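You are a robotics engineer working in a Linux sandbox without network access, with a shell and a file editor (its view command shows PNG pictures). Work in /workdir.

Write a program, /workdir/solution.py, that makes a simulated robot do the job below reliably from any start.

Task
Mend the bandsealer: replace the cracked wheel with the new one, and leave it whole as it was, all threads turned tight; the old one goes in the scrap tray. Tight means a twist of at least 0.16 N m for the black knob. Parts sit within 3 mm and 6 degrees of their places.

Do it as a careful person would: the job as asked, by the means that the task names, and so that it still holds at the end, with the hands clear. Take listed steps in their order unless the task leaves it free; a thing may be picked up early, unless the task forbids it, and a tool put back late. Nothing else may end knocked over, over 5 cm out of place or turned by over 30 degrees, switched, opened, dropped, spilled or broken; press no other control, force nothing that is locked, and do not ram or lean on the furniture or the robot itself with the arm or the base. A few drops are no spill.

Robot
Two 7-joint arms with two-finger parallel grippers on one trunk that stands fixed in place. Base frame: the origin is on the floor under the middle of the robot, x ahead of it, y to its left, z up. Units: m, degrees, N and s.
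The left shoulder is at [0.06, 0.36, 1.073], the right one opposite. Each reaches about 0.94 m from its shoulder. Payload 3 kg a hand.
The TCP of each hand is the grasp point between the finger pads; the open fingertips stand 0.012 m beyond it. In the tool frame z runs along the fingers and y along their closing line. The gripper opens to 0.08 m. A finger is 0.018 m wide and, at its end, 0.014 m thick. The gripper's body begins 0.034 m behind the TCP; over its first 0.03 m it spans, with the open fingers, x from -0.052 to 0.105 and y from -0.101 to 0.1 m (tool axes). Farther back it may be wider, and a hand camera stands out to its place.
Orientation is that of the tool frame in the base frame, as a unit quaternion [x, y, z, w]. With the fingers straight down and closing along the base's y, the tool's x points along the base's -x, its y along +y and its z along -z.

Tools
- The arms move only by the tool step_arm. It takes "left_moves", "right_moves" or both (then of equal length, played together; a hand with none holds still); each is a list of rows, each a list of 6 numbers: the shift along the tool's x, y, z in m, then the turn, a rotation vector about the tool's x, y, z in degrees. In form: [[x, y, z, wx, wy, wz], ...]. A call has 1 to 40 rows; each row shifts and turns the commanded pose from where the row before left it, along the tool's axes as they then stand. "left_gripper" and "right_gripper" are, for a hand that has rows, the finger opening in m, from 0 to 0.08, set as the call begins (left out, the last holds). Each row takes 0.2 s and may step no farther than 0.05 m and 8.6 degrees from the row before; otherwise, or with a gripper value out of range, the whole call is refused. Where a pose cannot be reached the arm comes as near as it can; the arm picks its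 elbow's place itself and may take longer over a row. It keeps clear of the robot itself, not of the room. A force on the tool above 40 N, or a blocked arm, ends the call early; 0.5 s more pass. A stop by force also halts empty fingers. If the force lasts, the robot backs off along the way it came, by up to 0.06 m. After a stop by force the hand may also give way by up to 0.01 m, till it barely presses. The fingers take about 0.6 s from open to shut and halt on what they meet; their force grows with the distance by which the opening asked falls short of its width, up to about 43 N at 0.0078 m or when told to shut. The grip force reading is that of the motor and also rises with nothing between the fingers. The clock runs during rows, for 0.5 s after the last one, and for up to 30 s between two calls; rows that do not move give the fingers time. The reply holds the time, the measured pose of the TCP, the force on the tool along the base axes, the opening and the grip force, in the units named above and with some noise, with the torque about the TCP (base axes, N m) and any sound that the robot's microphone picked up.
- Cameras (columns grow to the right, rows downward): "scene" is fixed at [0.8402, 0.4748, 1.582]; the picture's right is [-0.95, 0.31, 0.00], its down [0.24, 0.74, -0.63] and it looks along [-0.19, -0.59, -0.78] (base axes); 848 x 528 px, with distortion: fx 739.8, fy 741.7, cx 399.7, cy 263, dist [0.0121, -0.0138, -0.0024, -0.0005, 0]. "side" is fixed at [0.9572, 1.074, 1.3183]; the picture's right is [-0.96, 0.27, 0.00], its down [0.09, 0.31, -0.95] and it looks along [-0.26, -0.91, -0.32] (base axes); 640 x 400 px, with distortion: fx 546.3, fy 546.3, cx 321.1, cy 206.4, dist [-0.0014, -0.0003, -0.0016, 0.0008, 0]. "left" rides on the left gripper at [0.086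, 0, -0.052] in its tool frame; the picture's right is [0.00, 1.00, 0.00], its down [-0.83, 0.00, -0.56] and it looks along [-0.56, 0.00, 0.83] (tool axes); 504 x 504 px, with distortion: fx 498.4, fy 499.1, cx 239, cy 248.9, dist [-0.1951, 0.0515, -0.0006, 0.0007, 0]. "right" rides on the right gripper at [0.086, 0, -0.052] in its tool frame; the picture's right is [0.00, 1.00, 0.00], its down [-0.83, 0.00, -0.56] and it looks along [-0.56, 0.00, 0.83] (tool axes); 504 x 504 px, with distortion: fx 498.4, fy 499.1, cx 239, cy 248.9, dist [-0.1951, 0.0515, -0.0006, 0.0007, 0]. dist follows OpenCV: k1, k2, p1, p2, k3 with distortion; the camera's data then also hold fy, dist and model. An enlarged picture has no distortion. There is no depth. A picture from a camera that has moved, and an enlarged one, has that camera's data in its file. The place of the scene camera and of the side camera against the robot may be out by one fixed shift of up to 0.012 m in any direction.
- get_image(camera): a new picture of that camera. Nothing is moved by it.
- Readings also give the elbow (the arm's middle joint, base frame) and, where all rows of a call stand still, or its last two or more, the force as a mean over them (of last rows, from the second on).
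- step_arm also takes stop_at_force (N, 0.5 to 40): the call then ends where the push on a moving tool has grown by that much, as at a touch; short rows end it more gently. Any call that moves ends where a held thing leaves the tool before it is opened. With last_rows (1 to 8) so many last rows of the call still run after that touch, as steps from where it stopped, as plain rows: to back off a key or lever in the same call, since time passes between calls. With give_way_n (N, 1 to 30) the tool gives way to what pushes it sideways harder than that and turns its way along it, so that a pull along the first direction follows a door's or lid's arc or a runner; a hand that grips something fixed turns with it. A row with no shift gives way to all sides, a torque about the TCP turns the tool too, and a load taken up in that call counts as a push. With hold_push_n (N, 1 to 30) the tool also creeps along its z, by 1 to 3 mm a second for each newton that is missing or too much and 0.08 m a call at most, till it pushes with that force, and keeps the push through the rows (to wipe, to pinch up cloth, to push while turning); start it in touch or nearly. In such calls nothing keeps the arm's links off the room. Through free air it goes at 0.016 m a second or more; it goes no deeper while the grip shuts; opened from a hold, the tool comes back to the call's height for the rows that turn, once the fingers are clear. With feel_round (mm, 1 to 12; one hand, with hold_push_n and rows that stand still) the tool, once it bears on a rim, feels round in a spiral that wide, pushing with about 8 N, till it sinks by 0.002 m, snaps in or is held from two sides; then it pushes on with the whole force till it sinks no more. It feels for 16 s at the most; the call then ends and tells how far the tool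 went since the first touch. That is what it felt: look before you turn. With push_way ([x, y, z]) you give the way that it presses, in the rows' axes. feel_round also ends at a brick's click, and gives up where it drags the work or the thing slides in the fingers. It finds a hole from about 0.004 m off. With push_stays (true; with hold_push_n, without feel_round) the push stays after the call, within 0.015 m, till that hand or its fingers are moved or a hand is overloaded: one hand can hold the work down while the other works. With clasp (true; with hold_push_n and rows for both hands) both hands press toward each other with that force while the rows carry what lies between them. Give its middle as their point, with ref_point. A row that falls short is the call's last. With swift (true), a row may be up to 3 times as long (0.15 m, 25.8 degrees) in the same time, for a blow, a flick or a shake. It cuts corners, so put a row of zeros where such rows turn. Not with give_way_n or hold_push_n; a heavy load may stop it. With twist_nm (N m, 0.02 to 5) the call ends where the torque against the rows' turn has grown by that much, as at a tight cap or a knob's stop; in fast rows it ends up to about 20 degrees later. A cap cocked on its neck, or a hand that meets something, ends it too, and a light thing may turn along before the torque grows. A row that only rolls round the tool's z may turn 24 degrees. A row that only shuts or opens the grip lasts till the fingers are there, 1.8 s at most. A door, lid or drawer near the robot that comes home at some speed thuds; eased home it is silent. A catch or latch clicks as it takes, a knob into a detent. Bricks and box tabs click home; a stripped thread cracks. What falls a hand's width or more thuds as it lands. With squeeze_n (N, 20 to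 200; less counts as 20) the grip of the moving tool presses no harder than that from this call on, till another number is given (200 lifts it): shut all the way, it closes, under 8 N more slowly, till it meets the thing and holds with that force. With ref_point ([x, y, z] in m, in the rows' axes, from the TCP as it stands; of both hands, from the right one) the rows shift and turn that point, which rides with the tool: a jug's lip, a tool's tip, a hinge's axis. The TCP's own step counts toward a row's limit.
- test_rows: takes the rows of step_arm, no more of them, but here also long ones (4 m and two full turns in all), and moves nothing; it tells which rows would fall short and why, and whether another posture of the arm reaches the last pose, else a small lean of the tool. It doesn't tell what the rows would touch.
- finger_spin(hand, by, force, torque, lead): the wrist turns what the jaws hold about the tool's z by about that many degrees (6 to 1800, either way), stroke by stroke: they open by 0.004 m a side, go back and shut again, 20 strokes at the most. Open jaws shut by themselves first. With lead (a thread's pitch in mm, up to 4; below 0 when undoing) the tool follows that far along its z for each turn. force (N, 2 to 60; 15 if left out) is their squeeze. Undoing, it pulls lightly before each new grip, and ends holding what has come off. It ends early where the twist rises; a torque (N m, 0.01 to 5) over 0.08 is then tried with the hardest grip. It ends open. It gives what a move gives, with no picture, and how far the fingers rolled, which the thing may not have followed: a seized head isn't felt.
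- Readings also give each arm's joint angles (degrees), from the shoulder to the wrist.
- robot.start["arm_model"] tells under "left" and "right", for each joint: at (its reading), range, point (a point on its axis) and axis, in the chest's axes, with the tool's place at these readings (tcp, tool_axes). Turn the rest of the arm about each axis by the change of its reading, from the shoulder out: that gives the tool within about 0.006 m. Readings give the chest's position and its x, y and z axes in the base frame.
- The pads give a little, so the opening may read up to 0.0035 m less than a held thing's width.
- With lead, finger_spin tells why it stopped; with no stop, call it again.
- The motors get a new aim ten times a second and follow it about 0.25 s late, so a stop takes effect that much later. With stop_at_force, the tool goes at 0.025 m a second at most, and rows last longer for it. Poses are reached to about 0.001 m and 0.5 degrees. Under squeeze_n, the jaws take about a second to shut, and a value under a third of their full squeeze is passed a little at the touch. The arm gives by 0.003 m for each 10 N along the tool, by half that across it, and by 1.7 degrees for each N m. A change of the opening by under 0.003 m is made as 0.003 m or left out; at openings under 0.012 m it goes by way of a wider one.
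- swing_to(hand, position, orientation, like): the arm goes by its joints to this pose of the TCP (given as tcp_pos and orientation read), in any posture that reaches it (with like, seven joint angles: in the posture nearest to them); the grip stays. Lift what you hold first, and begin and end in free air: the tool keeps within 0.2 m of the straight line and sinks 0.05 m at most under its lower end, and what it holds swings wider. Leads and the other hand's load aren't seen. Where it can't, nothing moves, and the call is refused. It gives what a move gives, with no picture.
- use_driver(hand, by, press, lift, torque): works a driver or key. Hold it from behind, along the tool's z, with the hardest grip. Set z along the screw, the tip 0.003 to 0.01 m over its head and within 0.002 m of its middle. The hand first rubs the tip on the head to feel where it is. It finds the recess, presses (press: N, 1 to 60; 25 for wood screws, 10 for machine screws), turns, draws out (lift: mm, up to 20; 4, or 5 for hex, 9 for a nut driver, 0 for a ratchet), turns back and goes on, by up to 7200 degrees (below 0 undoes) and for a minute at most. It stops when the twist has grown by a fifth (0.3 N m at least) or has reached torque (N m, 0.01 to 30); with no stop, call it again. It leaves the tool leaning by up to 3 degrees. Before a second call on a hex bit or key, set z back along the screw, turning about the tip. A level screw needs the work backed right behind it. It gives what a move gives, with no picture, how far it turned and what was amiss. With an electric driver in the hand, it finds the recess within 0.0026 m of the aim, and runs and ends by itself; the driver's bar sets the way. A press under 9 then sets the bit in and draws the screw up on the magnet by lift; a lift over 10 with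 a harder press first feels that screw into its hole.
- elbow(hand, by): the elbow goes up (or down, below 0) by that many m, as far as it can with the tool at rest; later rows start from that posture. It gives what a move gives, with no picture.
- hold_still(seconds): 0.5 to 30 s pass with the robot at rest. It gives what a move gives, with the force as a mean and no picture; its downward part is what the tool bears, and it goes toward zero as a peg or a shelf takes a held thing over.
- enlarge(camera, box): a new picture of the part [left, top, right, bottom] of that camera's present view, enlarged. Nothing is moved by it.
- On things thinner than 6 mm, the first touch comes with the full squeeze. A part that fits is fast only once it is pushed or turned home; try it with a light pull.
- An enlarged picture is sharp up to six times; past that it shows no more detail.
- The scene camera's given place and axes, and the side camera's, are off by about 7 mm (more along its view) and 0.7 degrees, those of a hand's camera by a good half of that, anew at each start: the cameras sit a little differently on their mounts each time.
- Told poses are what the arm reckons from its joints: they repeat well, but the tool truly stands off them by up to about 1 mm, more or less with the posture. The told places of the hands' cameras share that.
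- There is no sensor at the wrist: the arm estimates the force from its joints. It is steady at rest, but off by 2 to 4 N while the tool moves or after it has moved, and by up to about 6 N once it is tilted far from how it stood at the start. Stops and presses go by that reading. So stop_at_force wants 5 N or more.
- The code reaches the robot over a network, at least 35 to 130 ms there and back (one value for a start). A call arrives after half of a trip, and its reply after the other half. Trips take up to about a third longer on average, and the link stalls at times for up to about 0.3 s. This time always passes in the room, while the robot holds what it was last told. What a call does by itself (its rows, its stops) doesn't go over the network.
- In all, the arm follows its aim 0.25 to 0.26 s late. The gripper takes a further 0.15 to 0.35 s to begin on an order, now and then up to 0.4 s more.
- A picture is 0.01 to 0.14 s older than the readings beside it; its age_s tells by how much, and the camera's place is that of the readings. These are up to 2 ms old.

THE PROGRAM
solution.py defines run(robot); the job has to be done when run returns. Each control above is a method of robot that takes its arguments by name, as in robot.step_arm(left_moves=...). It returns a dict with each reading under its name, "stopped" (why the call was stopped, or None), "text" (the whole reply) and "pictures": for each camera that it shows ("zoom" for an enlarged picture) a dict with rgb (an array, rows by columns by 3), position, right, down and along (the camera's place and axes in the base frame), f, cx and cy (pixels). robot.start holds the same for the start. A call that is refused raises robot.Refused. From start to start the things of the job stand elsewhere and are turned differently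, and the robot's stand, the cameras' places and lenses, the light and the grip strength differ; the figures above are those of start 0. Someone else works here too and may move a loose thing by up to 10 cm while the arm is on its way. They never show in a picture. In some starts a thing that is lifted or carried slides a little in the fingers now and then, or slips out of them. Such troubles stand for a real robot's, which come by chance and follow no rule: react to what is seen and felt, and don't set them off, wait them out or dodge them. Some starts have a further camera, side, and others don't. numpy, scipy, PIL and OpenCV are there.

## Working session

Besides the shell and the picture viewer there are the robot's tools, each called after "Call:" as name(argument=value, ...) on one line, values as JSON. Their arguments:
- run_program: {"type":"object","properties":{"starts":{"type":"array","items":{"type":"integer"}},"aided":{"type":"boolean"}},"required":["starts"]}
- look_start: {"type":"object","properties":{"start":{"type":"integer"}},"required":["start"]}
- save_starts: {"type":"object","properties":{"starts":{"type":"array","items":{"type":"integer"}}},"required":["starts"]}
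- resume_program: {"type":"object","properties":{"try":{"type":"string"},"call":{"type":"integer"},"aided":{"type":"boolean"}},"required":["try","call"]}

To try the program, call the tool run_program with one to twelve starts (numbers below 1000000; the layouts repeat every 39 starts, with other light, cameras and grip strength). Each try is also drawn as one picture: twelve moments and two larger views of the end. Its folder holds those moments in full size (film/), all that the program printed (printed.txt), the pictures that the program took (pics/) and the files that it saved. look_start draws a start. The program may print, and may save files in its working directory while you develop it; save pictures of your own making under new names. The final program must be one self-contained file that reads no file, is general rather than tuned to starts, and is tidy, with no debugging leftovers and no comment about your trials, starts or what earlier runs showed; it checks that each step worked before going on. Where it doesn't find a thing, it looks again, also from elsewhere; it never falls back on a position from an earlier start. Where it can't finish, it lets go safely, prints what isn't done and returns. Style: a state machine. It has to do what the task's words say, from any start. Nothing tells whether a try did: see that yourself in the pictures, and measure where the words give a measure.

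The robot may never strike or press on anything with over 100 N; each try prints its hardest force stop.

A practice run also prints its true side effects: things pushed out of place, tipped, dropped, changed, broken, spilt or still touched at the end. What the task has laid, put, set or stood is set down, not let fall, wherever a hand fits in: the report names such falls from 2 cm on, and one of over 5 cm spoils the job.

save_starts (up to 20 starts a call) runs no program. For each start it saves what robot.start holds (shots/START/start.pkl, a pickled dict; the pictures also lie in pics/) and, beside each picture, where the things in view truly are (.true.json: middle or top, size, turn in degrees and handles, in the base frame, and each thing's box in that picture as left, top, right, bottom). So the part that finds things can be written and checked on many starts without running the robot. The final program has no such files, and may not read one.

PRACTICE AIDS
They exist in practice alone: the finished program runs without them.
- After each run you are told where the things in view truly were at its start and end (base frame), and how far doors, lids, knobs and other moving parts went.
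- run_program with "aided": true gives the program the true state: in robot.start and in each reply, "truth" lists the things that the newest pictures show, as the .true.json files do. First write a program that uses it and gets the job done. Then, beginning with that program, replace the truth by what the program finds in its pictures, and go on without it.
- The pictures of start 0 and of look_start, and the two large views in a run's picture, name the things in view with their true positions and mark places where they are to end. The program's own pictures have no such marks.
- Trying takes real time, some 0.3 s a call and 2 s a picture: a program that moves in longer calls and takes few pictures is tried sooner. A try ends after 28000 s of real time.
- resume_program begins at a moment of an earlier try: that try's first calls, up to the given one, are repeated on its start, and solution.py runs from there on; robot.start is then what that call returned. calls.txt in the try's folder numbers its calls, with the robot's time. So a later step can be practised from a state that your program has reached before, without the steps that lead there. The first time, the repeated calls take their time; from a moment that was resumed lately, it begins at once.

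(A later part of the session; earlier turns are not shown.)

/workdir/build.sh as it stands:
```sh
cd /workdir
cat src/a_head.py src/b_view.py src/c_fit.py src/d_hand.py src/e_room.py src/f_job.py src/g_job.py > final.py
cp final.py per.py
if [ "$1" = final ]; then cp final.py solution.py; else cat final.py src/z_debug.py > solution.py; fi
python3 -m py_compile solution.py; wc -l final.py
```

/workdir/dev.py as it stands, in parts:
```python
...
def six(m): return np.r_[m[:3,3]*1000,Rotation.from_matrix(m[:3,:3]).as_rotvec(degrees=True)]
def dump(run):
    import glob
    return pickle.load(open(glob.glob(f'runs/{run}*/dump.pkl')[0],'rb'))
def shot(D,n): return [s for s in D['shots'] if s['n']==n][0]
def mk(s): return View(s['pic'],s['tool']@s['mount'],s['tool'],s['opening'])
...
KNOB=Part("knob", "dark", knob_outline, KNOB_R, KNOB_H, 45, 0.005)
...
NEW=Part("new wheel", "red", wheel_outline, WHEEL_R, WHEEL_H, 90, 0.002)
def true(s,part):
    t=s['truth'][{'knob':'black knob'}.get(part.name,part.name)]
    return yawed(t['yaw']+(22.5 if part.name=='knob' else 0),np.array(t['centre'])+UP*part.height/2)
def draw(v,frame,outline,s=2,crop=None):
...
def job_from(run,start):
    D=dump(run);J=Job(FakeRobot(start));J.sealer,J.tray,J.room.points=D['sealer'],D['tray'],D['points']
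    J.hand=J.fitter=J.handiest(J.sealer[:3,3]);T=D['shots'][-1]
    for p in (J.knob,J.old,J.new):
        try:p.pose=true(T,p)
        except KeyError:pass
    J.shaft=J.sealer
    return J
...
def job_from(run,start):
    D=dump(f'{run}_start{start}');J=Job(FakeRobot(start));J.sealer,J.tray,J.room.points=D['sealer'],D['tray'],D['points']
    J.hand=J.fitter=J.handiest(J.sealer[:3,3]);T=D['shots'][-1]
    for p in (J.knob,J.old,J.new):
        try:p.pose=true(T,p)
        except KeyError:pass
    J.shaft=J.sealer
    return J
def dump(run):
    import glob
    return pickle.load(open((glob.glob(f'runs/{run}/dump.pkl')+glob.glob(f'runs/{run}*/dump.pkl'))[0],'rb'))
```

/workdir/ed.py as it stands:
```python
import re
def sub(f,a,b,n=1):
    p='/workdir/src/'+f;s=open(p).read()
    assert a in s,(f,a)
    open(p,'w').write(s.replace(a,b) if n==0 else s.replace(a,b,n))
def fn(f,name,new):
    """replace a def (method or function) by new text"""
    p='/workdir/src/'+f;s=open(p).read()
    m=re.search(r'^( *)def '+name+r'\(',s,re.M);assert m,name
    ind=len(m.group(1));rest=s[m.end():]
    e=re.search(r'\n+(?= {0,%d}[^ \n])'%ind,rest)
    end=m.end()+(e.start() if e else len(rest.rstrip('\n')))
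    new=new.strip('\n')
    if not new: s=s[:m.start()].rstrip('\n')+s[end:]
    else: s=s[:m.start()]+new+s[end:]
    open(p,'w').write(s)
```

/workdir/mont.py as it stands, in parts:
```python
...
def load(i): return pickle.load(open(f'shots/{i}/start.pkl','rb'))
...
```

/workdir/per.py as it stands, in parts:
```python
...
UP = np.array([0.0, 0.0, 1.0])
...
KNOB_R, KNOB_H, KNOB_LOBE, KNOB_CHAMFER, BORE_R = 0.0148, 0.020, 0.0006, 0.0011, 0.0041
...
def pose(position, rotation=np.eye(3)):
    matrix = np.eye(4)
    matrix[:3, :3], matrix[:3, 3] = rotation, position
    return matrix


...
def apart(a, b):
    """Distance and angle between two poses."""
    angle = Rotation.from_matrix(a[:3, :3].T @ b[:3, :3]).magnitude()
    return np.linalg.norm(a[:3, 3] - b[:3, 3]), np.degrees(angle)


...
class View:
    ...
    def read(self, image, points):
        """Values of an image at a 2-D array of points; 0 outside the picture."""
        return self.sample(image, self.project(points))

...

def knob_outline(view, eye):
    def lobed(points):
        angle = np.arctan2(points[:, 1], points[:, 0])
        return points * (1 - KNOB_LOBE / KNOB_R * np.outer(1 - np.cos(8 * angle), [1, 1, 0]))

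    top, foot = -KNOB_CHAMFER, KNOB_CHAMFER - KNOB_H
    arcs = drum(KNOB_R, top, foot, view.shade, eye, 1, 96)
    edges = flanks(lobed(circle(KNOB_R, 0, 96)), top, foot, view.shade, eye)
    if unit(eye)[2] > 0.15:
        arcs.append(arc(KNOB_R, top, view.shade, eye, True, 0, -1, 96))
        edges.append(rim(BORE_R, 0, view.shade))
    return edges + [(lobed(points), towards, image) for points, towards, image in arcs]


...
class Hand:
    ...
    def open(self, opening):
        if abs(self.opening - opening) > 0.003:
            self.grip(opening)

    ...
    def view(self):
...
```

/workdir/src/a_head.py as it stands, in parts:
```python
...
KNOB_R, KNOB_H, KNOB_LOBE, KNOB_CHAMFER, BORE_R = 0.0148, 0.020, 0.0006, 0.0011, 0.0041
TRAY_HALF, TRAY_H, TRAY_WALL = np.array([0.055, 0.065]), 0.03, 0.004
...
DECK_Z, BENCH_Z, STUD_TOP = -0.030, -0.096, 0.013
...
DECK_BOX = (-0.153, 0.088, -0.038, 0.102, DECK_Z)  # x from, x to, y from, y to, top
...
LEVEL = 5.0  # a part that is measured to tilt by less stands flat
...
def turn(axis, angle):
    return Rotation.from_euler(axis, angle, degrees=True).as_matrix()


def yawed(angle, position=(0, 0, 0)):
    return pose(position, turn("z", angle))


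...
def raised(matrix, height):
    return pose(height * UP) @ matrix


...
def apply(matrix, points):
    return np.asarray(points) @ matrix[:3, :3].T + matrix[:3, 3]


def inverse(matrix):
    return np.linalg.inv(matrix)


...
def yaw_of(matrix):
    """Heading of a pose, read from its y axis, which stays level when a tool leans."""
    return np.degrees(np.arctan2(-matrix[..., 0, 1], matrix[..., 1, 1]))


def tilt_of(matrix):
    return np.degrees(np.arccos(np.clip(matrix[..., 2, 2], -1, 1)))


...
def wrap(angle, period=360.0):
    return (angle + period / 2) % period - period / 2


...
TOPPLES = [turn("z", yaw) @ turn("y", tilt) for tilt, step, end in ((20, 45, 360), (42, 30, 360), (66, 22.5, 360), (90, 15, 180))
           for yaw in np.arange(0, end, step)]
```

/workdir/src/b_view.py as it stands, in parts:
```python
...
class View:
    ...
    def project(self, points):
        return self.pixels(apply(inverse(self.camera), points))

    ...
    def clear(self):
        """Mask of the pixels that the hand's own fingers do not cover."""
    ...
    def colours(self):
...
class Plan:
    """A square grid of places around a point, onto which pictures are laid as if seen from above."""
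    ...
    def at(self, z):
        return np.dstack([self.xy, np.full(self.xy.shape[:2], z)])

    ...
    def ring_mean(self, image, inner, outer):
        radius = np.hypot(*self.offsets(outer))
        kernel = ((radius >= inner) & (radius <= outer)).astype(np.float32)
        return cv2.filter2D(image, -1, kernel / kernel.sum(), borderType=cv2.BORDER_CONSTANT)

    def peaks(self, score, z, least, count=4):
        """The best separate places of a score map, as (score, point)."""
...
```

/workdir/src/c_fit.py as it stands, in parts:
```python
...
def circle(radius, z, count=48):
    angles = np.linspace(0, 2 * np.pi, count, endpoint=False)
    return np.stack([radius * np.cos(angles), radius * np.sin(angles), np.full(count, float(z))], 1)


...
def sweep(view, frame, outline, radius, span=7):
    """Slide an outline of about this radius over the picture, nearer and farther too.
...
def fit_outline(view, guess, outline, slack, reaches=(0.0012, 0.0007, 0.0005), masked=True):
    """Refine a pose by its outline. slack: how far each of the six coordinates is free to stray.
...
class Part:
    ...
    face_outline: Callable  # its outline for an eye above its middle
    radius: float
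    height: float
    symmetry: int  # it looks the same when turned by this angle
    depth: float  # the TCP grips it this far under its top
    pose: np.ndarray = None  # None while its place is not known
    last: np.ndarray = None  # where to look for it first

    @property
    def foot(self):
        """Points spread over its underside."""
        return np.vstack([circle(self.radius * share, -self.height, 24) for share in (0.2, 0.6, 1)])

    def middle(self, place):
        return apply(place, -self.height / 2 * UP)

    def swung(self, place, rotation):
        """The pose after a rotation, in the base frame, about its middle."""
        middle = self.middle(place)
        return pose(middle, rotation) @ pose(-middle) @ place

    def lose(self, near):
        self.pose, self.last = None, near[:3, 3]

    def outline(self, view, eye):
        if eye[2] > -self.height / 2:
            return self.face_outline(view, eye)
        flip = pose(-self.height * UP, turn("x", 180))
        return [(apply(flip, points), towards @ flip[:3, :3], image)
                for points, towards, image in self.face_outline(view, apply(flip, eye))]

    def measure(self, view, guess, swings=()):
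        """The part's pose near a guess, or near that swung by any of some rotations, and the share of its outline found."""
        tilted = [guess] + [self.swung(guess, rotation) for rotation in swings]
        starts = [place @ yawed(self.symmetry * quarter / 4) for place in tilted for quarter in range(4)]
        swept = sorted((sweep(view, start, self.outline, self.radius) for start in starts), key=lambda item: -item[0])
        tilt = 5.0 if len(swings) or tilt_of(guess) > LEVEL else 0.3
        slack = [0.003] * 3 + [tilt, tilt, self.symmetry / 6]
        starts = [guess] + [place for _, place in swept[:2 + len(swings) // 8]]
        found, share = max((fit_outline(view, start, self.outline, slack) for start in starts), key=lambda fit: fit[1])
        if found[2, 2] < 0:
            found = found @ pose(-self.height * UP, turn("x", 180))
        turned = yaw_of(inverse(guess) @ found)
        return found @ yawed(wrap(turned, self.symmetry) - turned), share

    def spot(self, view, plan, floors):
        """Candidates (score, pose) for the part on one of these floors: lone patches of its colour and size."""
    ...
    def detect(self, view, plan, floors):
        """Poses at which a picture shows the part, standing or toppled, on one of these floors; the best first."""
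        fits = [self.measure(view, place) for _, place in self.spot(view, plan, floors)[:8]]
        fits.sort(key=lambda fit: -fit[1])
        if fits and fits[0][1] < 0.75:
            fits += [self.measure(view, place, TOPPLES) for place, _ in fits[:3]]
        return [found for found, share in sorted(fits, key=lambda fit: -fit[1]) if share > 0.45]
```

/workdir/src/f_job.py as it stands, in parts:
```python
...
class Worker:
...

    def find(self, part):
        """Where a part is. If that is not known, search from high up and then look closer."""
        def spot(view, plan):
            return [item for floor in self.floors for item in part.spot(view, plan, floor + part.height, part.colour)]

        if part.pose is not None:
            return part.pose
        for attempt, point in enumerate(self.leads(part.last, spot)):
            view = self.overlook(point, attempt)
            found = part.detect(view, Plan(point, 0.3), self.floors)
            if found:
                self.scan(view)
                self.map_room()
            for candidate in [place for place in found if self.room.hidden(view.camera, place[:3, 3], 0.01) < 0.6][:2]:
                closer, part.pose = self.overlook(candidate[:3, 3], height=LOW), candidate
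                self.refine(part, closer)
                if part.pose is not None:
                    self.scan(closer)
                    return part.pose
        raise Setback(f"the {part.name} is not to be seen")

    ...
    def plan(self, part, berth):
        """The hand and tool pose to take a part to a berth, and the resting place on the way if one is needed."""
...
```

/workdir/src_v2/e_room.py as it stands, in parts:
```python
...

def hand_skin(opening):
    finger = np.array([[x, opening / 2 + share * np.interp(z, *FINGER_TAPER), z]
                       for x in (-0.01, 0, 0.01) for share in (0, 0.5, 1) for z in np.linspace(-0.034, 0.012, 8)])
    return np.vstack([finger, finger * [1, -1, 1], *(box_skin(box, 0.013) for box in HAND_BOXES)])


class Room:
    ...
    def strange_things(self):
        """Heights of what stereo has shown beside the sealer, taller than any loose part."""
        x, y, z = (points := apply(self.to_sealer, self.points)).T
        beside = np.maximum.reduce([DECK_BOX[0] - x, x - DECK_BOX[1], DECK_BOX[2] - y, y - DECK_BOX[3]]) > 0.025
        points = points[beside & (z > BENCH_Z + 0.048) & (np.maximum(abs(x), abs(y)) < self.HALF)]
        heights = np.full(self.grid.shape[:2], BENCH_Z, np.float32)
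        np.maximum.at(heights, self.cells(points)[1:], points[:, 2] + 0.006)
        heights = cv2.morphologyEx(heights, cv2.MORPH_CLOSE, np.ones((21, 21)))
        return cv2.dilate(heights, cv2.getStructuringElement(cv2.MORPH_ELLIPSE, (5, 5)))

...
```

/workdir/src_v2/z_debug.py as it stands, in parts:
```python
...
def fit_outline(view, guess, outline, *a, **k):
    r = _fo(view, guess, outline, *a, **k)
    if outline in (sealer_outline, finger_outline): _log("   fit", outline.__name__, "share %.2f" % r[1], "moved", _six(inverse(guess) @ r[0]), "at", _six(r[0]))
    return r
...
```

```bash
cd /workdir && cat > t16.py <<'E'
from dev import *
import sys
T=[]
for a in sys.argv[1:]:
    r,ns=a.split(':');D=dump(r.replace('_','_start'))
    for n in ns.split(','):
        s=min(D['shots'],key=lambda s:abs(s['n']-int(n)));v=mk(s);t=true(s,KNOB)
        f,sh=KNOB.measure(v,raised(t,.001))
        print(a,s['n'],'%.2f'%sh,six(inverse(t)@f),'sweep %.2f'%sweep(v,f,KNOB.outline,KNOB_R,0)[0],[round(sweep(v,t@yawed(y),KNOB.outline,KNOB_R)[0],2) for y in (0,5.6,11,22)])
        T.append(cv2.resize(draw(v,f,KNOB.outline,2,440),(400,400)))
while len(T)%4:T.append(T[0]*0)
cv2.imwrite('v/a.jpg',np.vstack([np.hstack(T[i:i+4]) for i in range(0,len(T),4)]))
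E
python3 t16.py 016_38:142,166,180,182 016_10:163 016_7:43 016_14:124 016_20:36
```

```text
016_38:142,166,180,182 142 0.85 [-0.7   1.02  0.86 -0.22 -0.26  0.25] sweep 0.34 [np.float32(0.37), np.float32(0.36), np.float32(0.35), np.float32(0.34)]
016_38:142,166,180,182 166 0.85 [-0.68  0.79  1.41  0.18 -0.87  0.4 ] sweep 0.39 [np.float32(0.38), np.float32(0.34), np.float32(0.3), np.float32(0.24)]
016_38:142,166,180,182 180 0.59 [-0.18 -0.05  0.65 -0.46 -0.11 -0.41] sweep 0.25 [np.float32(0.38), np.float32(0.37), np.float32(0.34), np.float32(0.29)]
016_38:142,166,180,182 182 0.74 [-0.53  0.54  0.94 -0.78 -0.22  0.21] sweep 0.42 [np.float32(0.53), np.float32(0.51), np.float32(0.49), np.float32(0.39)]
016_10:163 163 0.91 [-0.29  0.53  0.58  0.82 -0.83  0.61] sweep 0.48 [np.float32(0.58), np.float32(0.56), np.float32(0.51), np.float32(0.52)]
016_7:43 43 0.79 [ 0.51  0.26  1.13 -0.88  0.43  0.4 ] sweep 0.62 [np.float32(0.56), np.float32(0.59), np.float32(0.56), np.float32(0.55)]
016_14:124 124 0.71 [-0.37  0.45  0.87 -1.39  0.08 -0.06] sweep 0.77 [np.float32(0.75), np.float32(0.67), np.float32(0.63), np.float32(0.58)]
016_20:36 36 0.77 [ 0.27 -0.93  1.48  0.08 -0.12 -0.29] sweep 0.64 [np.float32(0.68), np.float32(0.69), np.float32(0.7), np.float32(0.66)]
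```

View /workdir/v/a.jpg

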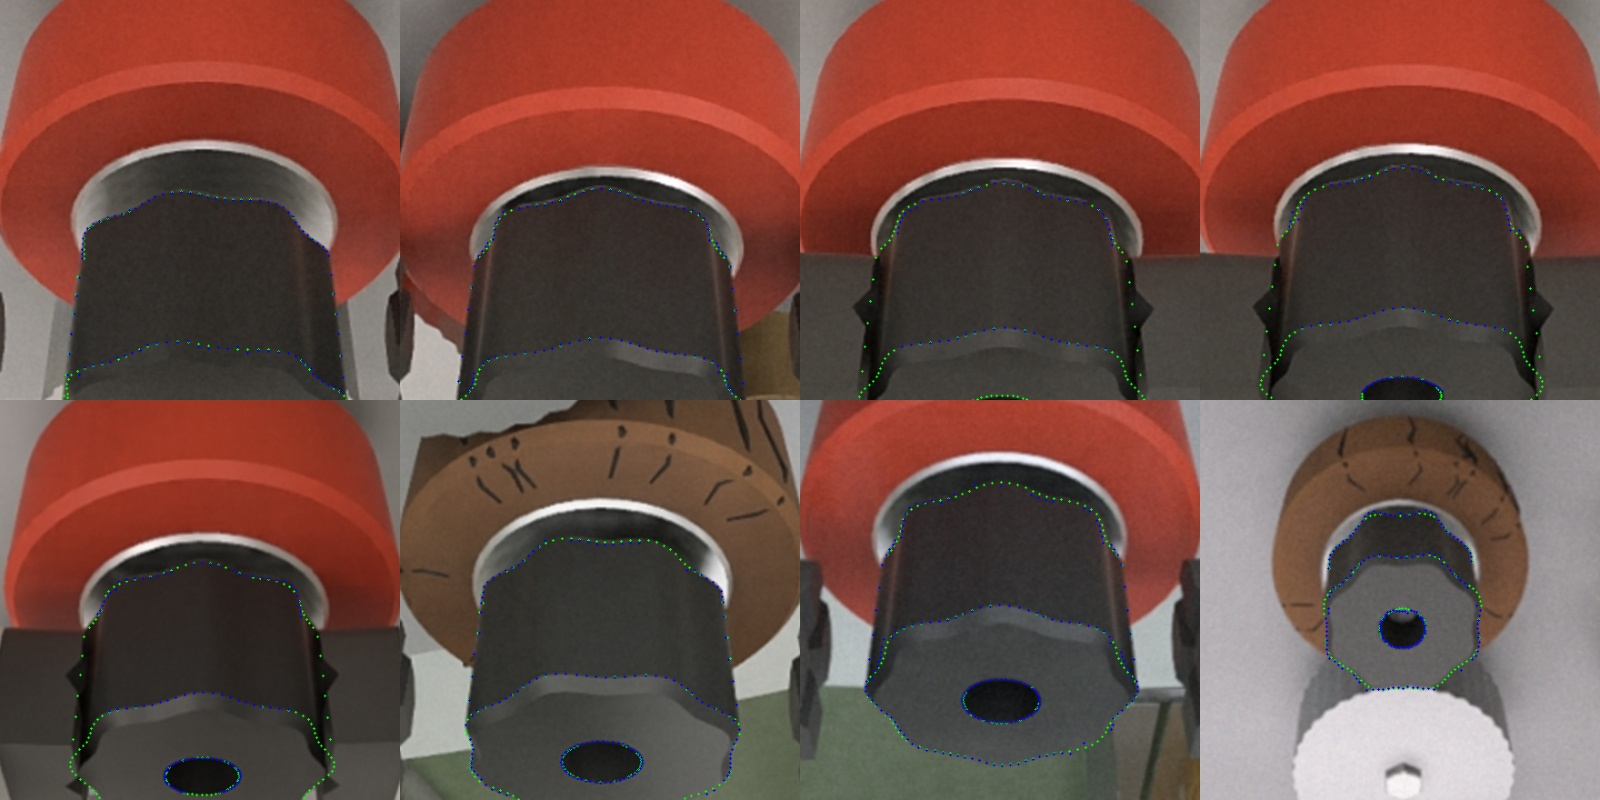

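```bash
cd /workdir && export OMP_NUM_THREADS=1; cat > t19.py <<'E'
from dev import *
import sys,glob,re,per
S=[]
for f in sorted(glob.glob('runs/016_start*/dump.pkl')):
    for s in pickle.load(open(f,'rb'))['shots']:
        t=s['truth'].get('black knob')
        if not t or t['tilt']>1: continue
        T=true(s,KNOB);d=apart(s['tool']@s['mount'],T)[0]
        if d<.14 and np.linalg.norm(T[:2,3]-s['tool'][:2,3])<.01: S.append((s,T,d))
src=open('per.py').read()
for name,subs in eval(sys.argv[1]):
    c=src
    for a,b in subs: assert a in c,a; c=c.replace(a,b)
    G={'__name__':'per'};exec(c,G);K=G['Part']("knob","dark",G['knob_outline'],KNOB_R,KNOB_H,45,.005)
    rng=np.random.default_rng(1);R=[]
    for s,T,d in S:
        v=G['View'](s['pic'],s['tool']@s['mount'],s['tool'],s['opening'])
        F,sh=K.measure(v,pose(rng.uniform(-.003,.003,3))@T@yawed(rng.uniform(0,90)));R.append((d,sh,np.linalg.norm(F[:3,3]-T[:3,3]-.001*UP)*1000))
    R=np.array(R);n=R[:,0]<.115
    print(name,'near bad',(R[n,2]>2).sum(),'of',n.sum(),'hover bad',(R[~n,2]>2).sum(),'of',(~n).sum(),'low',(R[:,1]<.6).sum(),flush=True)
E
(python3 t19.py "[('base',[]),('clip.06',[('/ 0.15, -1','/ 0.06, -1')]),('clip.03',[('/ 0.15, -1','/ 0.03, -1')])]" & python3 t19.py "[('4starts',[('swept[:2 +','swept[:4 +')]),('zoom',[('np.arange(-2, 3) * 0.7','np.arange(-3, 4) * 0.35')]),('zoom clip.06 4',[('np.arange(-2, 3) * 0.7','np.arange(-3, 4) * 0.35'),('/ 0.15, -1','/ 0.06, -1'),('swept[:2 +','swept[:4 +')])]"; wait)
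```

```text
base near bad 4 of 114 hover bad 0 of 27 low 1
4starts near bad 4 of 114 hover bad 0 of 27 low 1
clip.06 near bad 9 of 114 hover bad 0 of 27 low 9
zoom near bad 5 of 114 hover bad 0 of 27 low 2
clip.03 near bad 12 of 114 hover bad 0 of 27 low 13
zoom clip.06 4 near bad 5 of 114 hover bad 0 of 27 low 2
```

```bash
cd /workdir && export OMP_NUM_THREADS=1; python3 - <<'E'
from ed import *
sub('c_fit.py','''        found, share = max((fit_outline(view, start, self.outline, slack) for start in starts), key=lambda fit: fit[1])
''','''        fits = [fit_outline(view, start, self.outline, slack) for start in starts]
        found, share = max(fits, key=lambda fit: fit[1] - 0.1 * (fit is not fits[0]))
''')
E
sh build.sh; cat > t20.py <<'E'
# detect on far views
from dev import *
import sys,glob,time
for f in sorted(glob.glob('runs/016_start*/dump.pkl'))[int(sys.argv[1])::2]:
    D=pickle.load(open(f,'rb'));last=-9
    for s in D['shots']:
        if s['held'] is not None or s['n']<last+7 or s['tool'][2,3]<.9 or (s['n']>36 and '42' not in f): continue
        last=s['n'];v=mk(s);c=v.camera;aim=c[:3,3]+c[:3,2]*(c[2,3]-.76)/-c[2,2];o=''
        for p in (KNOB,NEW) if s['n']>100 or s['n']%3==0 else (NEW,):
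            t=s['truth'].get({'knob':'black knob'}.get(p.name,p.name));t0=time.time()
            if not t: continue
            u=v.project(np.array(t['centre']));vis=(u>20).all() and (u<484).all()
            F=p.detect(v,Plan(aim,.3),np.array([.74,.806,.838]))
            o+=' | %s vis %d d%.2f'%(p.name[:3],vis,np.linalg.norm(c[:3,3]-t['centre']))+''.join(' [%.0f t%.0f z%.2f]'%(1000*np.linalg.norm(p.middle(x)-t['centre']),tilt_of(x),x[2,3]) for x in F[:4])+' %.0fs'%(time.time()-t0)
        print(f[14:-9],s['n'],o,flush=True)
E
(python3 t20.py 0 > o0 & python3 t20.py 1 > o1; wait); cat o0 o1
```

```text
1360 final.py
10 6  | kno vis 1 d0.48 [4 t1 z0.86] [2 t1 z0.86] [2 t1 z0.86] [500 t0 z0.83] 2s | new vis 1 d0.81 [14 t0 z0.76] [12 t1 z0.77] [30 t0 z0.78] [16 t0 z0.77] 3s
10 16  | new vis 1 d0.61 [10 t1 z0.76] [12 t0 z0.77] [10 t1 z0.76] [120 t0 z0.84] 2s
10 24  | kno vis 0 d0.13 [957 t18 z0.66] [777 t8 z0.85] [777 t0 z0.86] [502 t4 z0.86] 13s | new vis 1 d0.33 [2 t1 z0.76] [2 t1 z0.76] 1s
10 32  | new vis 0 d0.76 [560 t88 z0.65] 8s
20 6  | kno vis 1 d0.49 [11 t1 z0.85] [11 t1 z0.85] [10 t1 z0.85] [432 t6 z0.82] 3s | new vis 0 d0.62 [13 t0 z0.75] [57 t2 z0.80] [133 t0 z0.84] [586 t0 z0.70] 3s
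20 16  | new vis 1 d0.53 [6 t0 z0.76] [3 t0 z0.76] [425 t0 z0.73] 3s
20 24  | kno vis 0 d0.23 [620 t19 z0.81] [480 t23 z0.80] [522 t24 z0.81] [557 t0 z0.82] 12s | new vis 1 d0.28 [1 t0 z0.76] 1s
20 32  | new vis 0 d0.56 [513 t64 z0.71] 6s
26 6  | kno vis 1 d0.49 [5 t1 z0.86] [5 t1 z0.86] [4 t1 z0.86] [47 t0 z0.82] 2s | new vis 1 d0.85 [19 t0 z0.76] [26 t0 z0.78] [6 t0 z0.77] [141 t2 z0.83] 2s
26 17  | new vis 1 d0.54 [4 t1 z0.77] [7 t1 z0.77] [63 t0 z0.81] 2s
26 25  | new vis 1 d0.34 [3 t1 z0.76] [3 t1 z0.77] 2s
26 33  | kno vis 0 d0.43 [134 t60 z0.74] [392 t90 z0.85] [439 t88 z0.77] [78 t0 z0.80] 11s | new vis 0 d0.75 [487 t86 z0.66] 3s
31 6  | kno vis 1 d0.48 [2 t1 z0.86] [2 t1 z0.86] [2 t1 z0.86] [2 t1 z0.86] 2s | new vis 1 d0.63 [238 t62 z0.84] 11s
31 16  | new vis 1 d0.47 [3 t0 z0.76] [3 t0 z0.76] [387 t0 z0.72] 2s
31 24  | kno vis 0 d0.23 [150 t89 z0.73] [50 t45 z0.84] [326 t66 z0.83] [47 t0 z0.82] 13s | new vis 1 d0.30 [2 t1 z0.76] 1s
31 32  | new vis 1 d0.52 [3 t0 z0.76] [5 t0 z0.76] 1s
38 6  | kno vis 1 d0.48 [2 t1 z0.86] [3 t1 z0.86] [3 t1 z0.86] [333 t0 z0.80] 2s | new vis 1 d0.75 [8 t0 z0.77] [21 t0 z0.75] [11 t0 z0.76] [92 t0 z0.81] 2s
38 16  | new vis 1 d0.52 [5 t0 z0.76] [5 t0 z0.77] 1s
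38 24  | kno vis 0 d0.16 [407 t90 z0.85] [527 t90 z0.82] [577 t87 z0.75] [625 t0 z0.81] 11s | new vis 1 d0.28 [3 t0 z0.76] 1s
38 32  | new vis 0 d0.66 [562 t65 z0.66] [363 t48 z0.72] 11s
5 6  | kno vis 1 d0.50 [262 t89 z0.68] [2 t0 z0.86] [4 t1 z0.86] [8 t1 z0.86] 11s | new vis 1 d0.73 [189 t66 z0.85] [329 t74 z0.71] 6s
5 16  | new vis 1 d0.55 [254 t71 z0.72] 2s
5 25  | new vis 1 d0.29 [2 t0 z0.76] [1 t1 z0.77] 3s
5 33  | kno vis 0 d0.39 [449 t9 z0.85] [447 t9 z0.85] [445 t9 z0.85] [443 t2 z0.85] 10s | new vis 0 d0.58 [591 t8 z0.78] [571 t4 z0.79] [514 t0 z0.83] 1s
14 6  | kno vis 1 d0.48 [9 t1 z0.85] [9 t1 z0.85] [9 t1 z0.85] [549 t0 z0.78] 3s | new vis 1 d0.56 [6 t1 z0.76] [34 t0 z0.79] 2s
14 16  | new vis 1 d0.48 [3 t1 z0.77] [3 t0 z0.76] 1s
14 24  | kno vis 1 d0.19 [2 t1 z0.86] [2 t1 z0.86] [13 t6 z0.85] 3s | new vis 1 d0.30 [2 t1 z0.76] 1s
14 32  | new vis 0 d0.54 [429 t56 z0.71] 4s
23 6  | kno vis 1 d0.50 [18 t0 z0.85] [10 t0 z0.85] [12 t0 z0.85] [538 t0 z0.79] 3s | new vis 1 d0.82 [5 t0 z0.77] [18 t0 z0.76] [5 t0 z0.77] [80 t0 z0.80] 2s
23 16  | new vis 1 d0.55 [5 t0 z0.76] [3 t0 z0.77] [99 t1 z0.83] 2s
23 24  | kno vis 0 d0.12 [824 t3 z0.80] [529 t4 z0.85] [536 t2 z0.86] [539 t0 z0.86] 2s | new vis 1 d0.35 [3 t1 z0.76] [4 t1 z0.76] 1s
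23 32  | new vis 0 d0.77 0s
27 6  | kno vis 1 d0.47 [5 t1 z0.85] [5 t1 z0.85] [5 t1 z0.85] [3 t1 z0.85] 3s | new vis 1 d0.70 [209 t66 z0.84] [209 t66 z0.84] [292 t26 z0.83] 11s
27 16  | new vis 1 d0.47 [2 t0 z0.76] [5 t0 z0.77] [44 t0 z0.80] 1s
27 24  | kno vis 0 d0.18 [144 t89 z0.86] [196 t20 z0.83] [403 t90 z0.83] [155 t0 z0.86] 10s | new vis 1 d0.28 [0 t0 z0.76] 2s
27 32  | new vis 0 d0.64 4s
34 6  | kno vis 1 d0.47 [2 t0 z0.86] [2 t0 z0.86] [2 t0 z0.86] 3s | new vis 0 d0.58 [643 t84 z0.63] [527 t0 z0.71] 10s
34 16  | new vis 1 d0.54 [3 t0 z0.76] [7 t0 z0.77] [108 t4 z0.84] 2s
34 24  | kno vis 0 d0.26 [636 t90 z0.72] [678 t18 z0.80] [565 t90 z0.82] [593 t1 z0.82] 10s | new vis 1 d0.31 [2 t0 z0.76] [2 t0 z0.76] 1s
34 32  | new vis 0 d0.58 [382 t87 z0.83] 6s
42 6  | kno vis 1 d0.48 [5 t0 z0.85] [6 t0 z0.85] [6 t0 z0.85] [329 t0 z0.86] 2s | new vis 1 d0.66 [464 t61 z0.65] [440 t61 z0.73] [322 t0 z0.71] 10s
42 16  | new vis 1 d0.52 [5 t0 z0.77] [56 t1 z0.80] 3s
42 24  | kno vis 0 d0.13 [622 t12 z0.74] [437 t17 z0.81] [453 t59 z0.74] [621 t1 z0.74] 11s | new vis 1 d0.26 [1 t0 z0.76] 2s
42 32  | new vis 1 d0.49 [2 t0 z0.76] [22 t0 z0.78] 2s
42 114  | kno vis 1 d0.43 [132 t39 z0.77] [100 t42 z0.79] [71 t41 z0.81] [32 t3 z0.84] 12s | new vis 1 d0.43 [6 t0 z0.83] [17 t1 z0.85] [2 t0 z0.83] 2s
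42 122  | kno vis 1 d0.15 [436 t10 z0.82] [48 t13 z0.83] [491 t6 z0.82] [494 t1 z0.77] 3s | new vis 1 d0.14 [1 t0 z0.84] 2s
42 130  | kno vis 1 d0.47 [178 t50 z0.91] [21 t9 z0.84] [31 t5 z0.84] [4 t7 z0.86] 11s | new vis 1 d0.48 [5 t0 z0.84] [5 t1 z0.84] [2 t1 z0.83] 2s
42 137  | kno vis 1 d0.45 [115 t40 z0.79] [263 t37 z0.68] [93 t37 z0.80] [142 t0 z0.77] 11s | new vis 1 d0.45 [4 t0 z0.83] [23 t1 z0.85] [2 t0 z0.84] [496 t0 z0.71] 2s
42 145  | kno vis 0 d0.33 [814 t21 z0.76] [806 t21 z0.77] [297 t0 z0.81] [699 t0 z0.81] 11s | new vis 0 d0.34 [595 t13 z0.87] [1051 t8 z0.82] [666 t16 z0.84] [613 t13 z0.86] 2s
42 153  | kno vis 0 d0.24 [540 t41 z0.75] [515 t35 z0.76] [444 t33 z0.80] 11s | new vis 0 d0.27 0s
7 6  | kno vis 1 d0.48 [1 t1 z0.86] [2 t1 z0.86] [1 t1 z0.86] [2 t1 z0.86] 2s | new vis 1 d0.80 [12 t1 z0.77] [50 t0 z0.79] [13 t0 z0.76] [151 t2 z0.83] 2s
7 16  | new vis 1 d0.53 [4 t0 z0.76] [3 t0 z0.77] 2s
7 24  | kno vis 0 d0.14 [831 t26 z0.75] [571 t26 z0.83] [608 t26 z0.81] [564 t5 z0.83] 9s | new vis 1 d0.33 [3 t1 z0.76] [3 t1 z0.76] 2s
7 31  | new vis 0 d0.65 0s
```

```bash
cd /workdir && export OMP_NUM_THREADS=1; cat > t21.py <<'E'
from dev import *
D=dump('016_start42');T=[]
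for n in (114,122,130,137):
    s=shot(D,n);v=mk(s);c=np.array(s['truth']['black knob']['centre']);im=v.rgb.astype(np.uint8).copy();im[v.colours['dark']]=(0,0,255)
    sp=KNOB.spot(v,Plan(c,.3),np.array([.74,.806,.838]))
    print(n,[(round(a,2),int(1000*np.linalg.norm(KNOB.middle(p)-c))) for a,p in sp])
    g=pose(c+.01*UP);f,sh=KNOB.measure(v,g,TOPPLES);print('   ',sh,(KNOB.middle(f)-c)*1000,tilt_of(f),f[:3,2])
    T.append(np.vstack([cv2.resize(im[...,::-1],(400,400)),cv2.resize(draw(v,f,KNOB.outline,3 if n!=122 else 1,200),(400,400))]))
cv2.imwrite('v/a.jpg',np.hstack(T))
E
python3 t21.py
```

```text
114 [(0.85, 47), (0.82, 1), (0.78, 147), (0.75, 261), (0.71, 325), (0.66, 203), (0.63, 114), (0.6, 257), (0.6, 129), (0.59, 268), (0.59, 261), (0.59, 121)]
    0.9035087719298246 [-1.82  2.99  1.11] 88.53310919092807 [-0.98 -0.2   0.03]
122 [(0.71, 18), (0.7, 60), (0.7, 99), (0.68, 108), (0.66, 156), (0.64, 160), (0.64, 250), (0.61, 342), (0.59, 168), (0.58, 204), (0.51, 264), (0.49, 183)]
    0.7456140350877193 [ 2.53 -3.41 -2.86] 83.17857724102215 [0.86 0.49 0.12]
130 [(0.85, 2), (0.78, 49), (0.69, 337), (0.68, 267), (0.67, 210), (0.66, 260), (0.62, 155), (0.6, 233), (0.59, 262), (0.59, 122), (0.59, 222), (0.59, 252)]
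    0.775609756097561 [ 1.06 -2.   -4.41] 86.92631039428139 [-0.97 -0.25  0.05]
137 [(0.84, 2), (0.8, 57), (0.78, 258), (0.75, 175), (0.72, 256), (0.7, 155), (0.66, 343), (0.64, 181), (0.61, 255), (0.59, 113), (0.59, 270), (0.58, 246)]
    0.8157894736842105 [ 34.2  -57.94 -46.94] 37.50118311888751 [ 0.14 -0.59  0.79]
```

View /workdir/v/a.jpg

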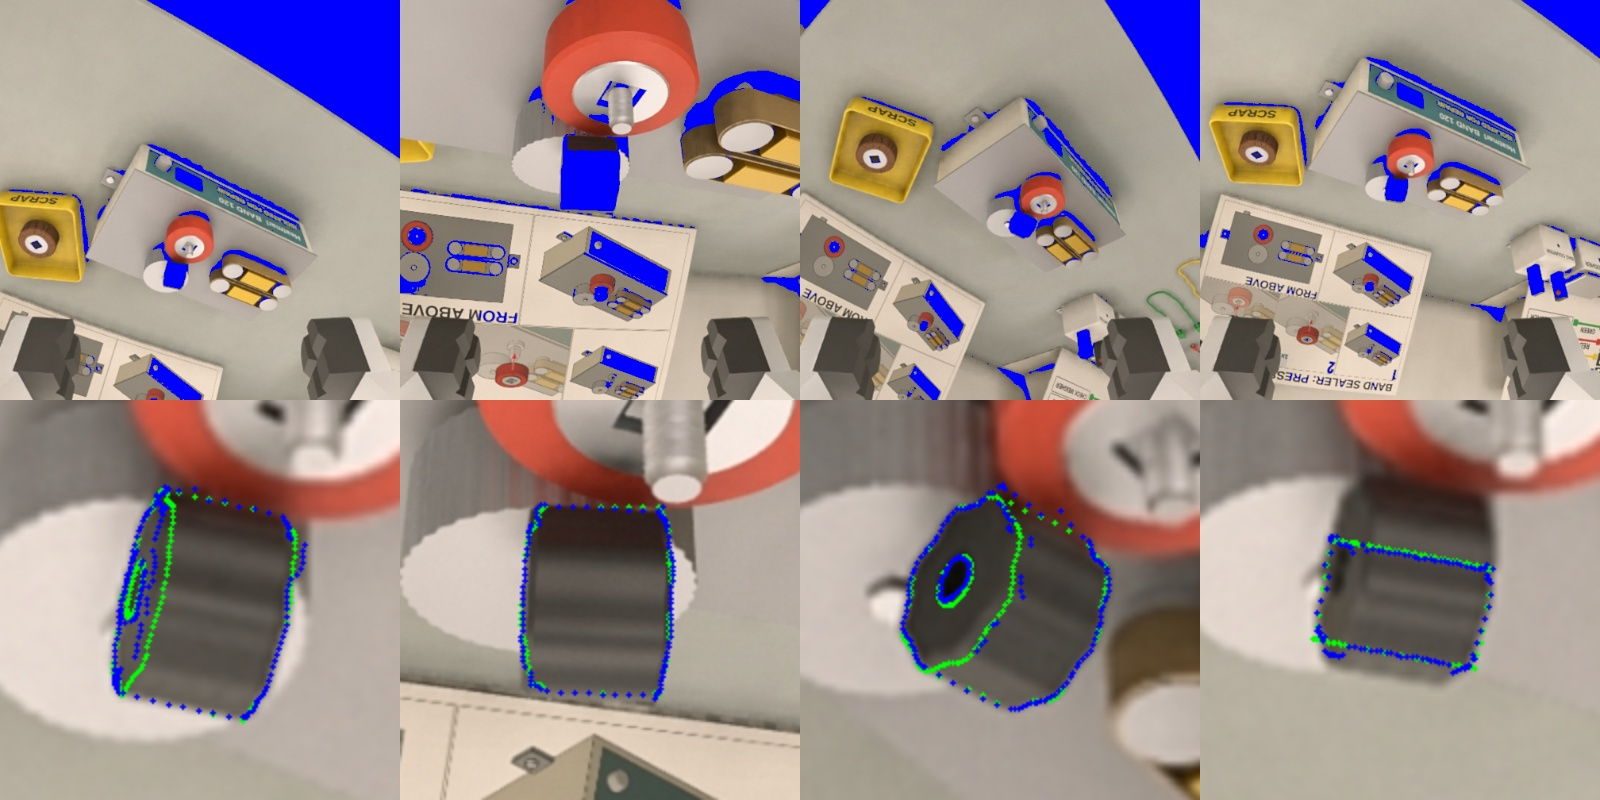

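```bash
cd /workdir && export OMP_NUM_THREADS=1; python3 - <<'E'
from ed import *
fn('c_fit.py','spot','');fn('c_fit.py','detect','')
fn('c_fit.py','measure','''
    def underside(self, place):
        """The height of its lowest point."""
        return apply(place, self.rims)[:, 2].min()

    def likeness(self, view, place):
        """How well its colour fills its silhouette at a pose, and ends there: 1 at best."""
        inside = np.zeros(view.clear.shape, np.uint8)
        cv2.fillConvexPoly(inside, cv2.convexHull(np.rint(view.project(apply(place, self.rims))).astype(np.int32)), 1)
        width = 0.25 * self.radius * view.focal[0] / apart(view.camera, place)[0]
        disc = cv2.getStructuringElement(cv2.MORPH_ELLIPSE, (2 * round(width) + 1,) * 2)
        bands = ((inside > cv2.erode(inside, disc)) & view.clear, (cv2.dilate(inside, disc) > inside) & view.clear)
        filled, spilt = (view.colours[self.colour][band].sum() / max(band.sum(), 1) for band in bands)
        return filled - spilt

    def measure(self, view, guess, swings=()):
        """Its pose near a guess, or near that swung by any of some rotations, and the share of its outline found."""
        tilted = [guess] + [self.swung(guess, rotation) for rotation in swings]
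        starts = [place @ yawed(self.symmetry * quarter / 4) for place in tilted for quarter in range(4)]
        swept = sorted((sweep(view, start, self.outline, self.radius) for start in starts), key=lambda item: -item[0])
        tilt = 5.0 if len(swings) or tilt_of(guess) > LEVEL else 0.3
        slack = [0.003] * 3 + [tilt, tilt, self.symmetry / 6]
        starts = [guess] + [place for _, place in swept[:2 + len(swings) // 4]]
        fits = [fit_outline(view, start, self.outline, slack) for start in starts]
        found, share = max(fits, key=lambda fit: fit[1] + self.likeness(view, fit[0]) + 0.1 * (fit is fits[0]))
        if found[2, 2] < 0:
            found = found @ self.flip
        turned = yaw_of(inverse(guess) @ found)
        return found @ yawed(wrap(turned, self.symmetry) - turned), share
''')
sub('c_fit.py','''    def middle(self, place):''','''    @property
    def rims(self):
        return np.vstack([circle(self.radius - 0.001, z, 24) for z in (0, -self.height)])

    @property
    def flip(self):
        return pose(-self.height * UP, turn("x", 180))

    def middle(self, place):''')
sub('c_fit.py','''        flip = pose(-self.height * UP, turn("x", 180))
        return [(apply(flip, points), towards @ flip[:3, :3], image)
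                for points, towards, image in self.face_outline(view, apply(flip, eye))]''','''        return [(apply(self.flip, points), towards @ self.flip[:3, :3], image)
                for points, towards, image in self.face_outline(view, apply(self.flip, eye))]''')
sub('f_job.py','''    def find(self, part):''','''    def supported(self, part, place, margin):
        """Whether there is anything for a part to rest on at a pose: the bench, the tray or the sealer."""
        x, y, _ = apply(inverse(self.sealer), part.middle(place))
        height, highest = part.underside(place) - self.sealer[2, 3], BENCH_Z
        if self.tray is not None and apart(self.tray, place)[0] < 0.11:
            highest = BENCH_Z + TRAY_H
        if beside_deck(x, y) < margin:
            highest = STUD_TOP
        return (DECK_Z if beside_deck(x, y) < -margin else BENCH_Z) - margin < height < highest + margin

    def spots(self, part, view, plan):
        """Candidates (score, pose) for a part: lone patches of its colour and size, on the bench or the sealer."""
        found = []
        for floor in self.sealer[2, 3] + np.array([BENCH_Z, DECK_Z, 0.002]):
            patch = view.read(view.colours[part.colour], plan.at(floor + part.height / 2))
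            score = plan.ring_mean(patch, 0, part.radius) - plan.ring_mean(patch, 1.4 * part.radius, 1.9 * part.radius)
            found += [(value, pose(point)) for value, point in plan.peaks(score, floor + part.height, 0.3, 8)]
        return sorted((item for item in found if self.supported(part, item[1], 0.02)), key=lambda item: -item[0])

    def detect(self, part, view, plan):
        """Poses at which a picture shows a part, standing or toppled; the likeliest first."""
        def rated(guess, swings=()):
            found, share = part.measure(view, guess, swings)
            return share * part.likeness(view, found) * self.supported(part, found, 0.015), found

        spots = [place for _, place in self.spots(part, view, plan)[:6]]
        fits = [rated(place) for place in spots]
        if all(rating < 0.6 for rating, _ in fits):
            fits += [rated(place, TOPPLES) for place in spots[:3]]
        return [(rating, found) for rating, found in sorted(fits, key=lambda fit: -fit[0]) if rating > 0.1]

    def find(self, part):''')
sub('e_room.py','''def hand_skin(''','''def beside_deck(x, y):
    """How far places in the sealer's frame lie outside its deck."""
    return np.maximum.reduce([DECK_BOX[0] - x, x - DECK_BOX[1], DECK_BOX[2] - y, y - DECK_BOX[3]])


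def hand_skin(''')
sub('e_room.py','''        beside = np.maximum.reduce([DECK_BOX[0] - x, x - DECK_BOX[1], DECK_BOX[2] - y, y - DECK_BOX[3]]) > 0.025
        points = points[beside & (z''','''        points = points[(beside_deck(x, y) > 0.025) & (z''')
s=open('t20.py').read()
s=s.replace("last=-9","last=-9;J=job_from('016',int(f[14:-9]))").replace("p.detect(v,Plan(aim,.3),np.array([.74,.806,.838]))","J.detect(p,v,Plan(aim,.3))")
s=s.replace("' [%.0f t%.0f z%.2f]'%(1000*np.linalg.norm(p.middle(x)-t['centre']),tilt_of(x),x[2,3]) for x in F[:4]","' [%.2f: %.0f t%.0f]'%(r,1000*np.linalg.norm(p.middle(x)-t['centre']),tilt_of(x)) for r,x in F[:3]")
open('t20.py','w').write(s)
E
sh build.sh; (python3 t20.py 0 > o0 & python3 t20.py 1 > o1; wait); cat o0 o1
```

```text
1399 final.py
10 6  | kno vis 1 d0.48 [0.66: 4 t1] [0.66: 2 t1] [0.66: 2 t1] 2s | new vis 1 d0.81 [0.68: 14 t0] [0.64: 3 t0] 1s
10 16  | new vis 1 d0.61 [0.81: 10 t1] [0.80: 10 t1] 1s
10 24  | kno vis 0 d0.13 [0.12: 724 t0] 12s | new vis 1 d0.33 [0.83: 2 t1] [0.83: 2 t1] 1s
10 32  | new vis 0 d0.76 4s
20 6  | kno vis 1 d0.49 [0.50: 9 t2] [0.48: 8 t3] [0.48: 10 t2] 13s | new vis 0 d0.62 [0.79: 14 t0] 1s
20 16  | new vis 1 d0.53 [0.81: 3 t0] 1s
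20 24  | kno vis 0 d0.23 11s | new vis 1 d0.28 [0.89: 1 t0] 1s
20 32  | new vis 0 d0.56 4s
26 6  | kno vis 1 d0.49 [0.59: 10 t2] [0.55: 5 t1] [0.55: 5 t1] 12s | new vis 1 d0.85 [0.63: 19 t0] [0.58: 6 t1] 1s
26 17  | new vis 1 d0.54 [0.84: 7 t1] 1s
26 25  | new vis 1 d0.34 [0.86: 3 t1] [0.86: 3 t1] 1s
26 33  | kno vis 0 d0.43 13s | new vis 0 d0.75 4s
31 6  | kno vis 1 d0.48 [0.65: 2 t1] [0.65: 2 t1] [0.64: 2 t1] 2s | new vis 1 d0.63 0s
31 16  | new vis 1 d0.47 [0.50: 5 t1] [0.50: 3 t0] [0.49: 2 t1] 10s
31 24  | kno vis 0 d0.23 0s | new vis 1 d0.30 [0.81: 2 t1] 1s
31 32  | new vis 1 d0.52 [0.38: 7 t0] [0.37: 3 t1] [0.37: 5 t0] 11s
38 6  | kno vis 1 d0.48 [0.73: 3 t1] [0.73: 3 t1] [0.71: 3 t1] 2s | new vis 1 d0.75 [0.64: 21 t0] [0.59: 11 t0] 2s
38 16  | new vis 1 d0.52 [0.79: 5 t0] 1s
38 24  | kno vis 0 d0.16 [0.25: 589 t0] [0.25: 594 t0] [0.21: 592 t90] 13s | new vis 1 d0.28 [0.87: 3 t0] 1s
38 32  | new vis 0 d0.66 7s
5 6  | kno vis 1 d0.50 [0.44: 6 t0] [0.36: 12 t1] [0.36: 10 t0] 13s | new vis 1 d0.73 4s
5 16  | new vis 1 d0.55 4s
5 25  | new vis 1 d0.29 [0.19: 3 t1] [0.19: 2 t0] 4s
5 33  | kno vis 0 d0.39 [0.15: 727 t42] 13s | new vis 0 d0.58 8s
14 6  | kno vis 1 d0.48 [0.64: 5 t1] [0.64: 9 t1] [0.63: 8 t1] 2s | new vis 1 d0.56 [0.82: 6 t1] 1s
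14 16  | new vis 1 d0.48 [0.92: 3 t0] 0s
14 24  | kno vis 1 d0.19 [0.56: 2 t1] [0.56: 2 t1] [0.22: 12 t87] 14s | new vis 1 d0.30 [0.91: 2 t1] 1s
14 32  | new vis 0 d0.54 4s
23 6  | kno vis 1 d0.50 [0.49: 11 t2] [0.46: 12 t0] [0.43: 4 t3] 12s | new vis 1 d0.82 [0.59: 19 t4] [0.57: 18 t0] [0.52: 4 t0] 11s
23 16  | new vis 1 d0.55 [0.83: 3 t0] 1s
23 24  | kno vis 0 d0.12 [0.25: 487 t68] [0.22: 537 t24] [0.12: 704 t0] 12s | new vis 1 d0.35 [0.82: 4 t1] [0.82: 3 t1] 1s
23 32  | new vis 0 d0.77 0s
27 6  | kno vis 1 d0.47 [0.64: 5 t0] [0.64: 4 t1] [0.64: 3 t1] 2s | new vis 1 d0.70 0s
27 16  | new vis 1 d0.47 [0.52: 1 t0] [0.52: 1 t1] [0.52: 1 t1] 10s
27 24  | kno vis 0 d0.18 12s | new vis 1 d0.28 [0.80: 0 t0] 1s
27 32  | new vis 0 d0.64 4s
34 6  | kno vis 1 d0.47 [0.73: 2 t0] [0.73: 2 t0] [0.11: 323 t0] 2s | new vis 0 d0.58 4s
34 16  | new vis 1 d0.54 [0.89: 3 t0] 1s
34 24  | kno vis 0 d0.26 12s | new vis 1 d0.31 [0.82: 2 t0] [0.81: 2 t0] 1s
34 32  | new vis 0 d0.58 4s
42 6  | kno vis 1 d0.48 [0.57: 5 t0] [0.57: 6 t0] [0.57: 6 t0] 12s | new vis 1 d0.66 3s
42 16  | new vis 1 d0.52 [0.56: 3 t1] [0.53: 5 t0] [0.53: 6 t0] 11s
42 24  | kno vis 0 d0.13 [0.22: 602 t2] [0.11: 465 t32] 13s | new vis 1 d0.26 [0.92: 1 t0] [0.11: 362 t0] 1s
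42 32  | new vis 1 d0.49 [0.89: 2 t0] 1s
42 114  | kno vis 1 d0.43 [0.51: 2 t88] [0.39: 39 t88] [0.37: 125 t40] 13s | new vis 1 d0.43 [0.88: 2 t0] [0.85: 2 t0] 1s
42 122  | kno vis 1 d0.15 [0.32: 44 t22] [0.23: 68 t18] [0.21: 49 t12] 12s | new vis 1 d0.14 [0.73: 1 t0] [0.20: 403 t0] [0.13: 434 t0] 2s
42 130  | kno vis 1 d0.47 [0.54: 5 t87] [0.54: 4 t87] [0.31: 43 t2] 12s | new vis 1 d0.48 [0.79: 7 t0] [0.74: 4 t1] 1s
42 137  | kno vis 1 d0.45 [0.54: 90 t41] [0.52: 114 t40] [0.50: 94 t39] 12s | new vis 1 d0.45 [0.80: 3 t0] [0.80: 3 t0] [0.79: 3 t0] 2s
42 145  | kno vis 0 d0.33 [0.25: 808 t20] [0.20: 808 t0] 13s | new vis 0 d0.34 20s
42 153  | kno vis 0 d0.24 [0.32: 399 t90] [0.22: 507 t89] 18s | new vis 0 d0.27 0s
7 6  | kno vis 1 d0.48 [0.63: 2 t1] [0.63: 1 t1] [0.63: 2 t1] 2s | new vis 1 d0.80 [0.68: 31 t3] [0.58: 13 t0] [0.58: 6 t2] 19s
7 16  | new vis 1 d0.53 [0.83: 3 t0] 3s
7 24  | kno vis 0 d0.14 [0.39: 618 t77] [0.23: 582 t3] [0.21: 581 t2] 23s | new vis 1 d0.33 [0.82: 3 t1] [0.82: 3 t1] 2s
7 31  | new vis 0 d0.65 0s
```

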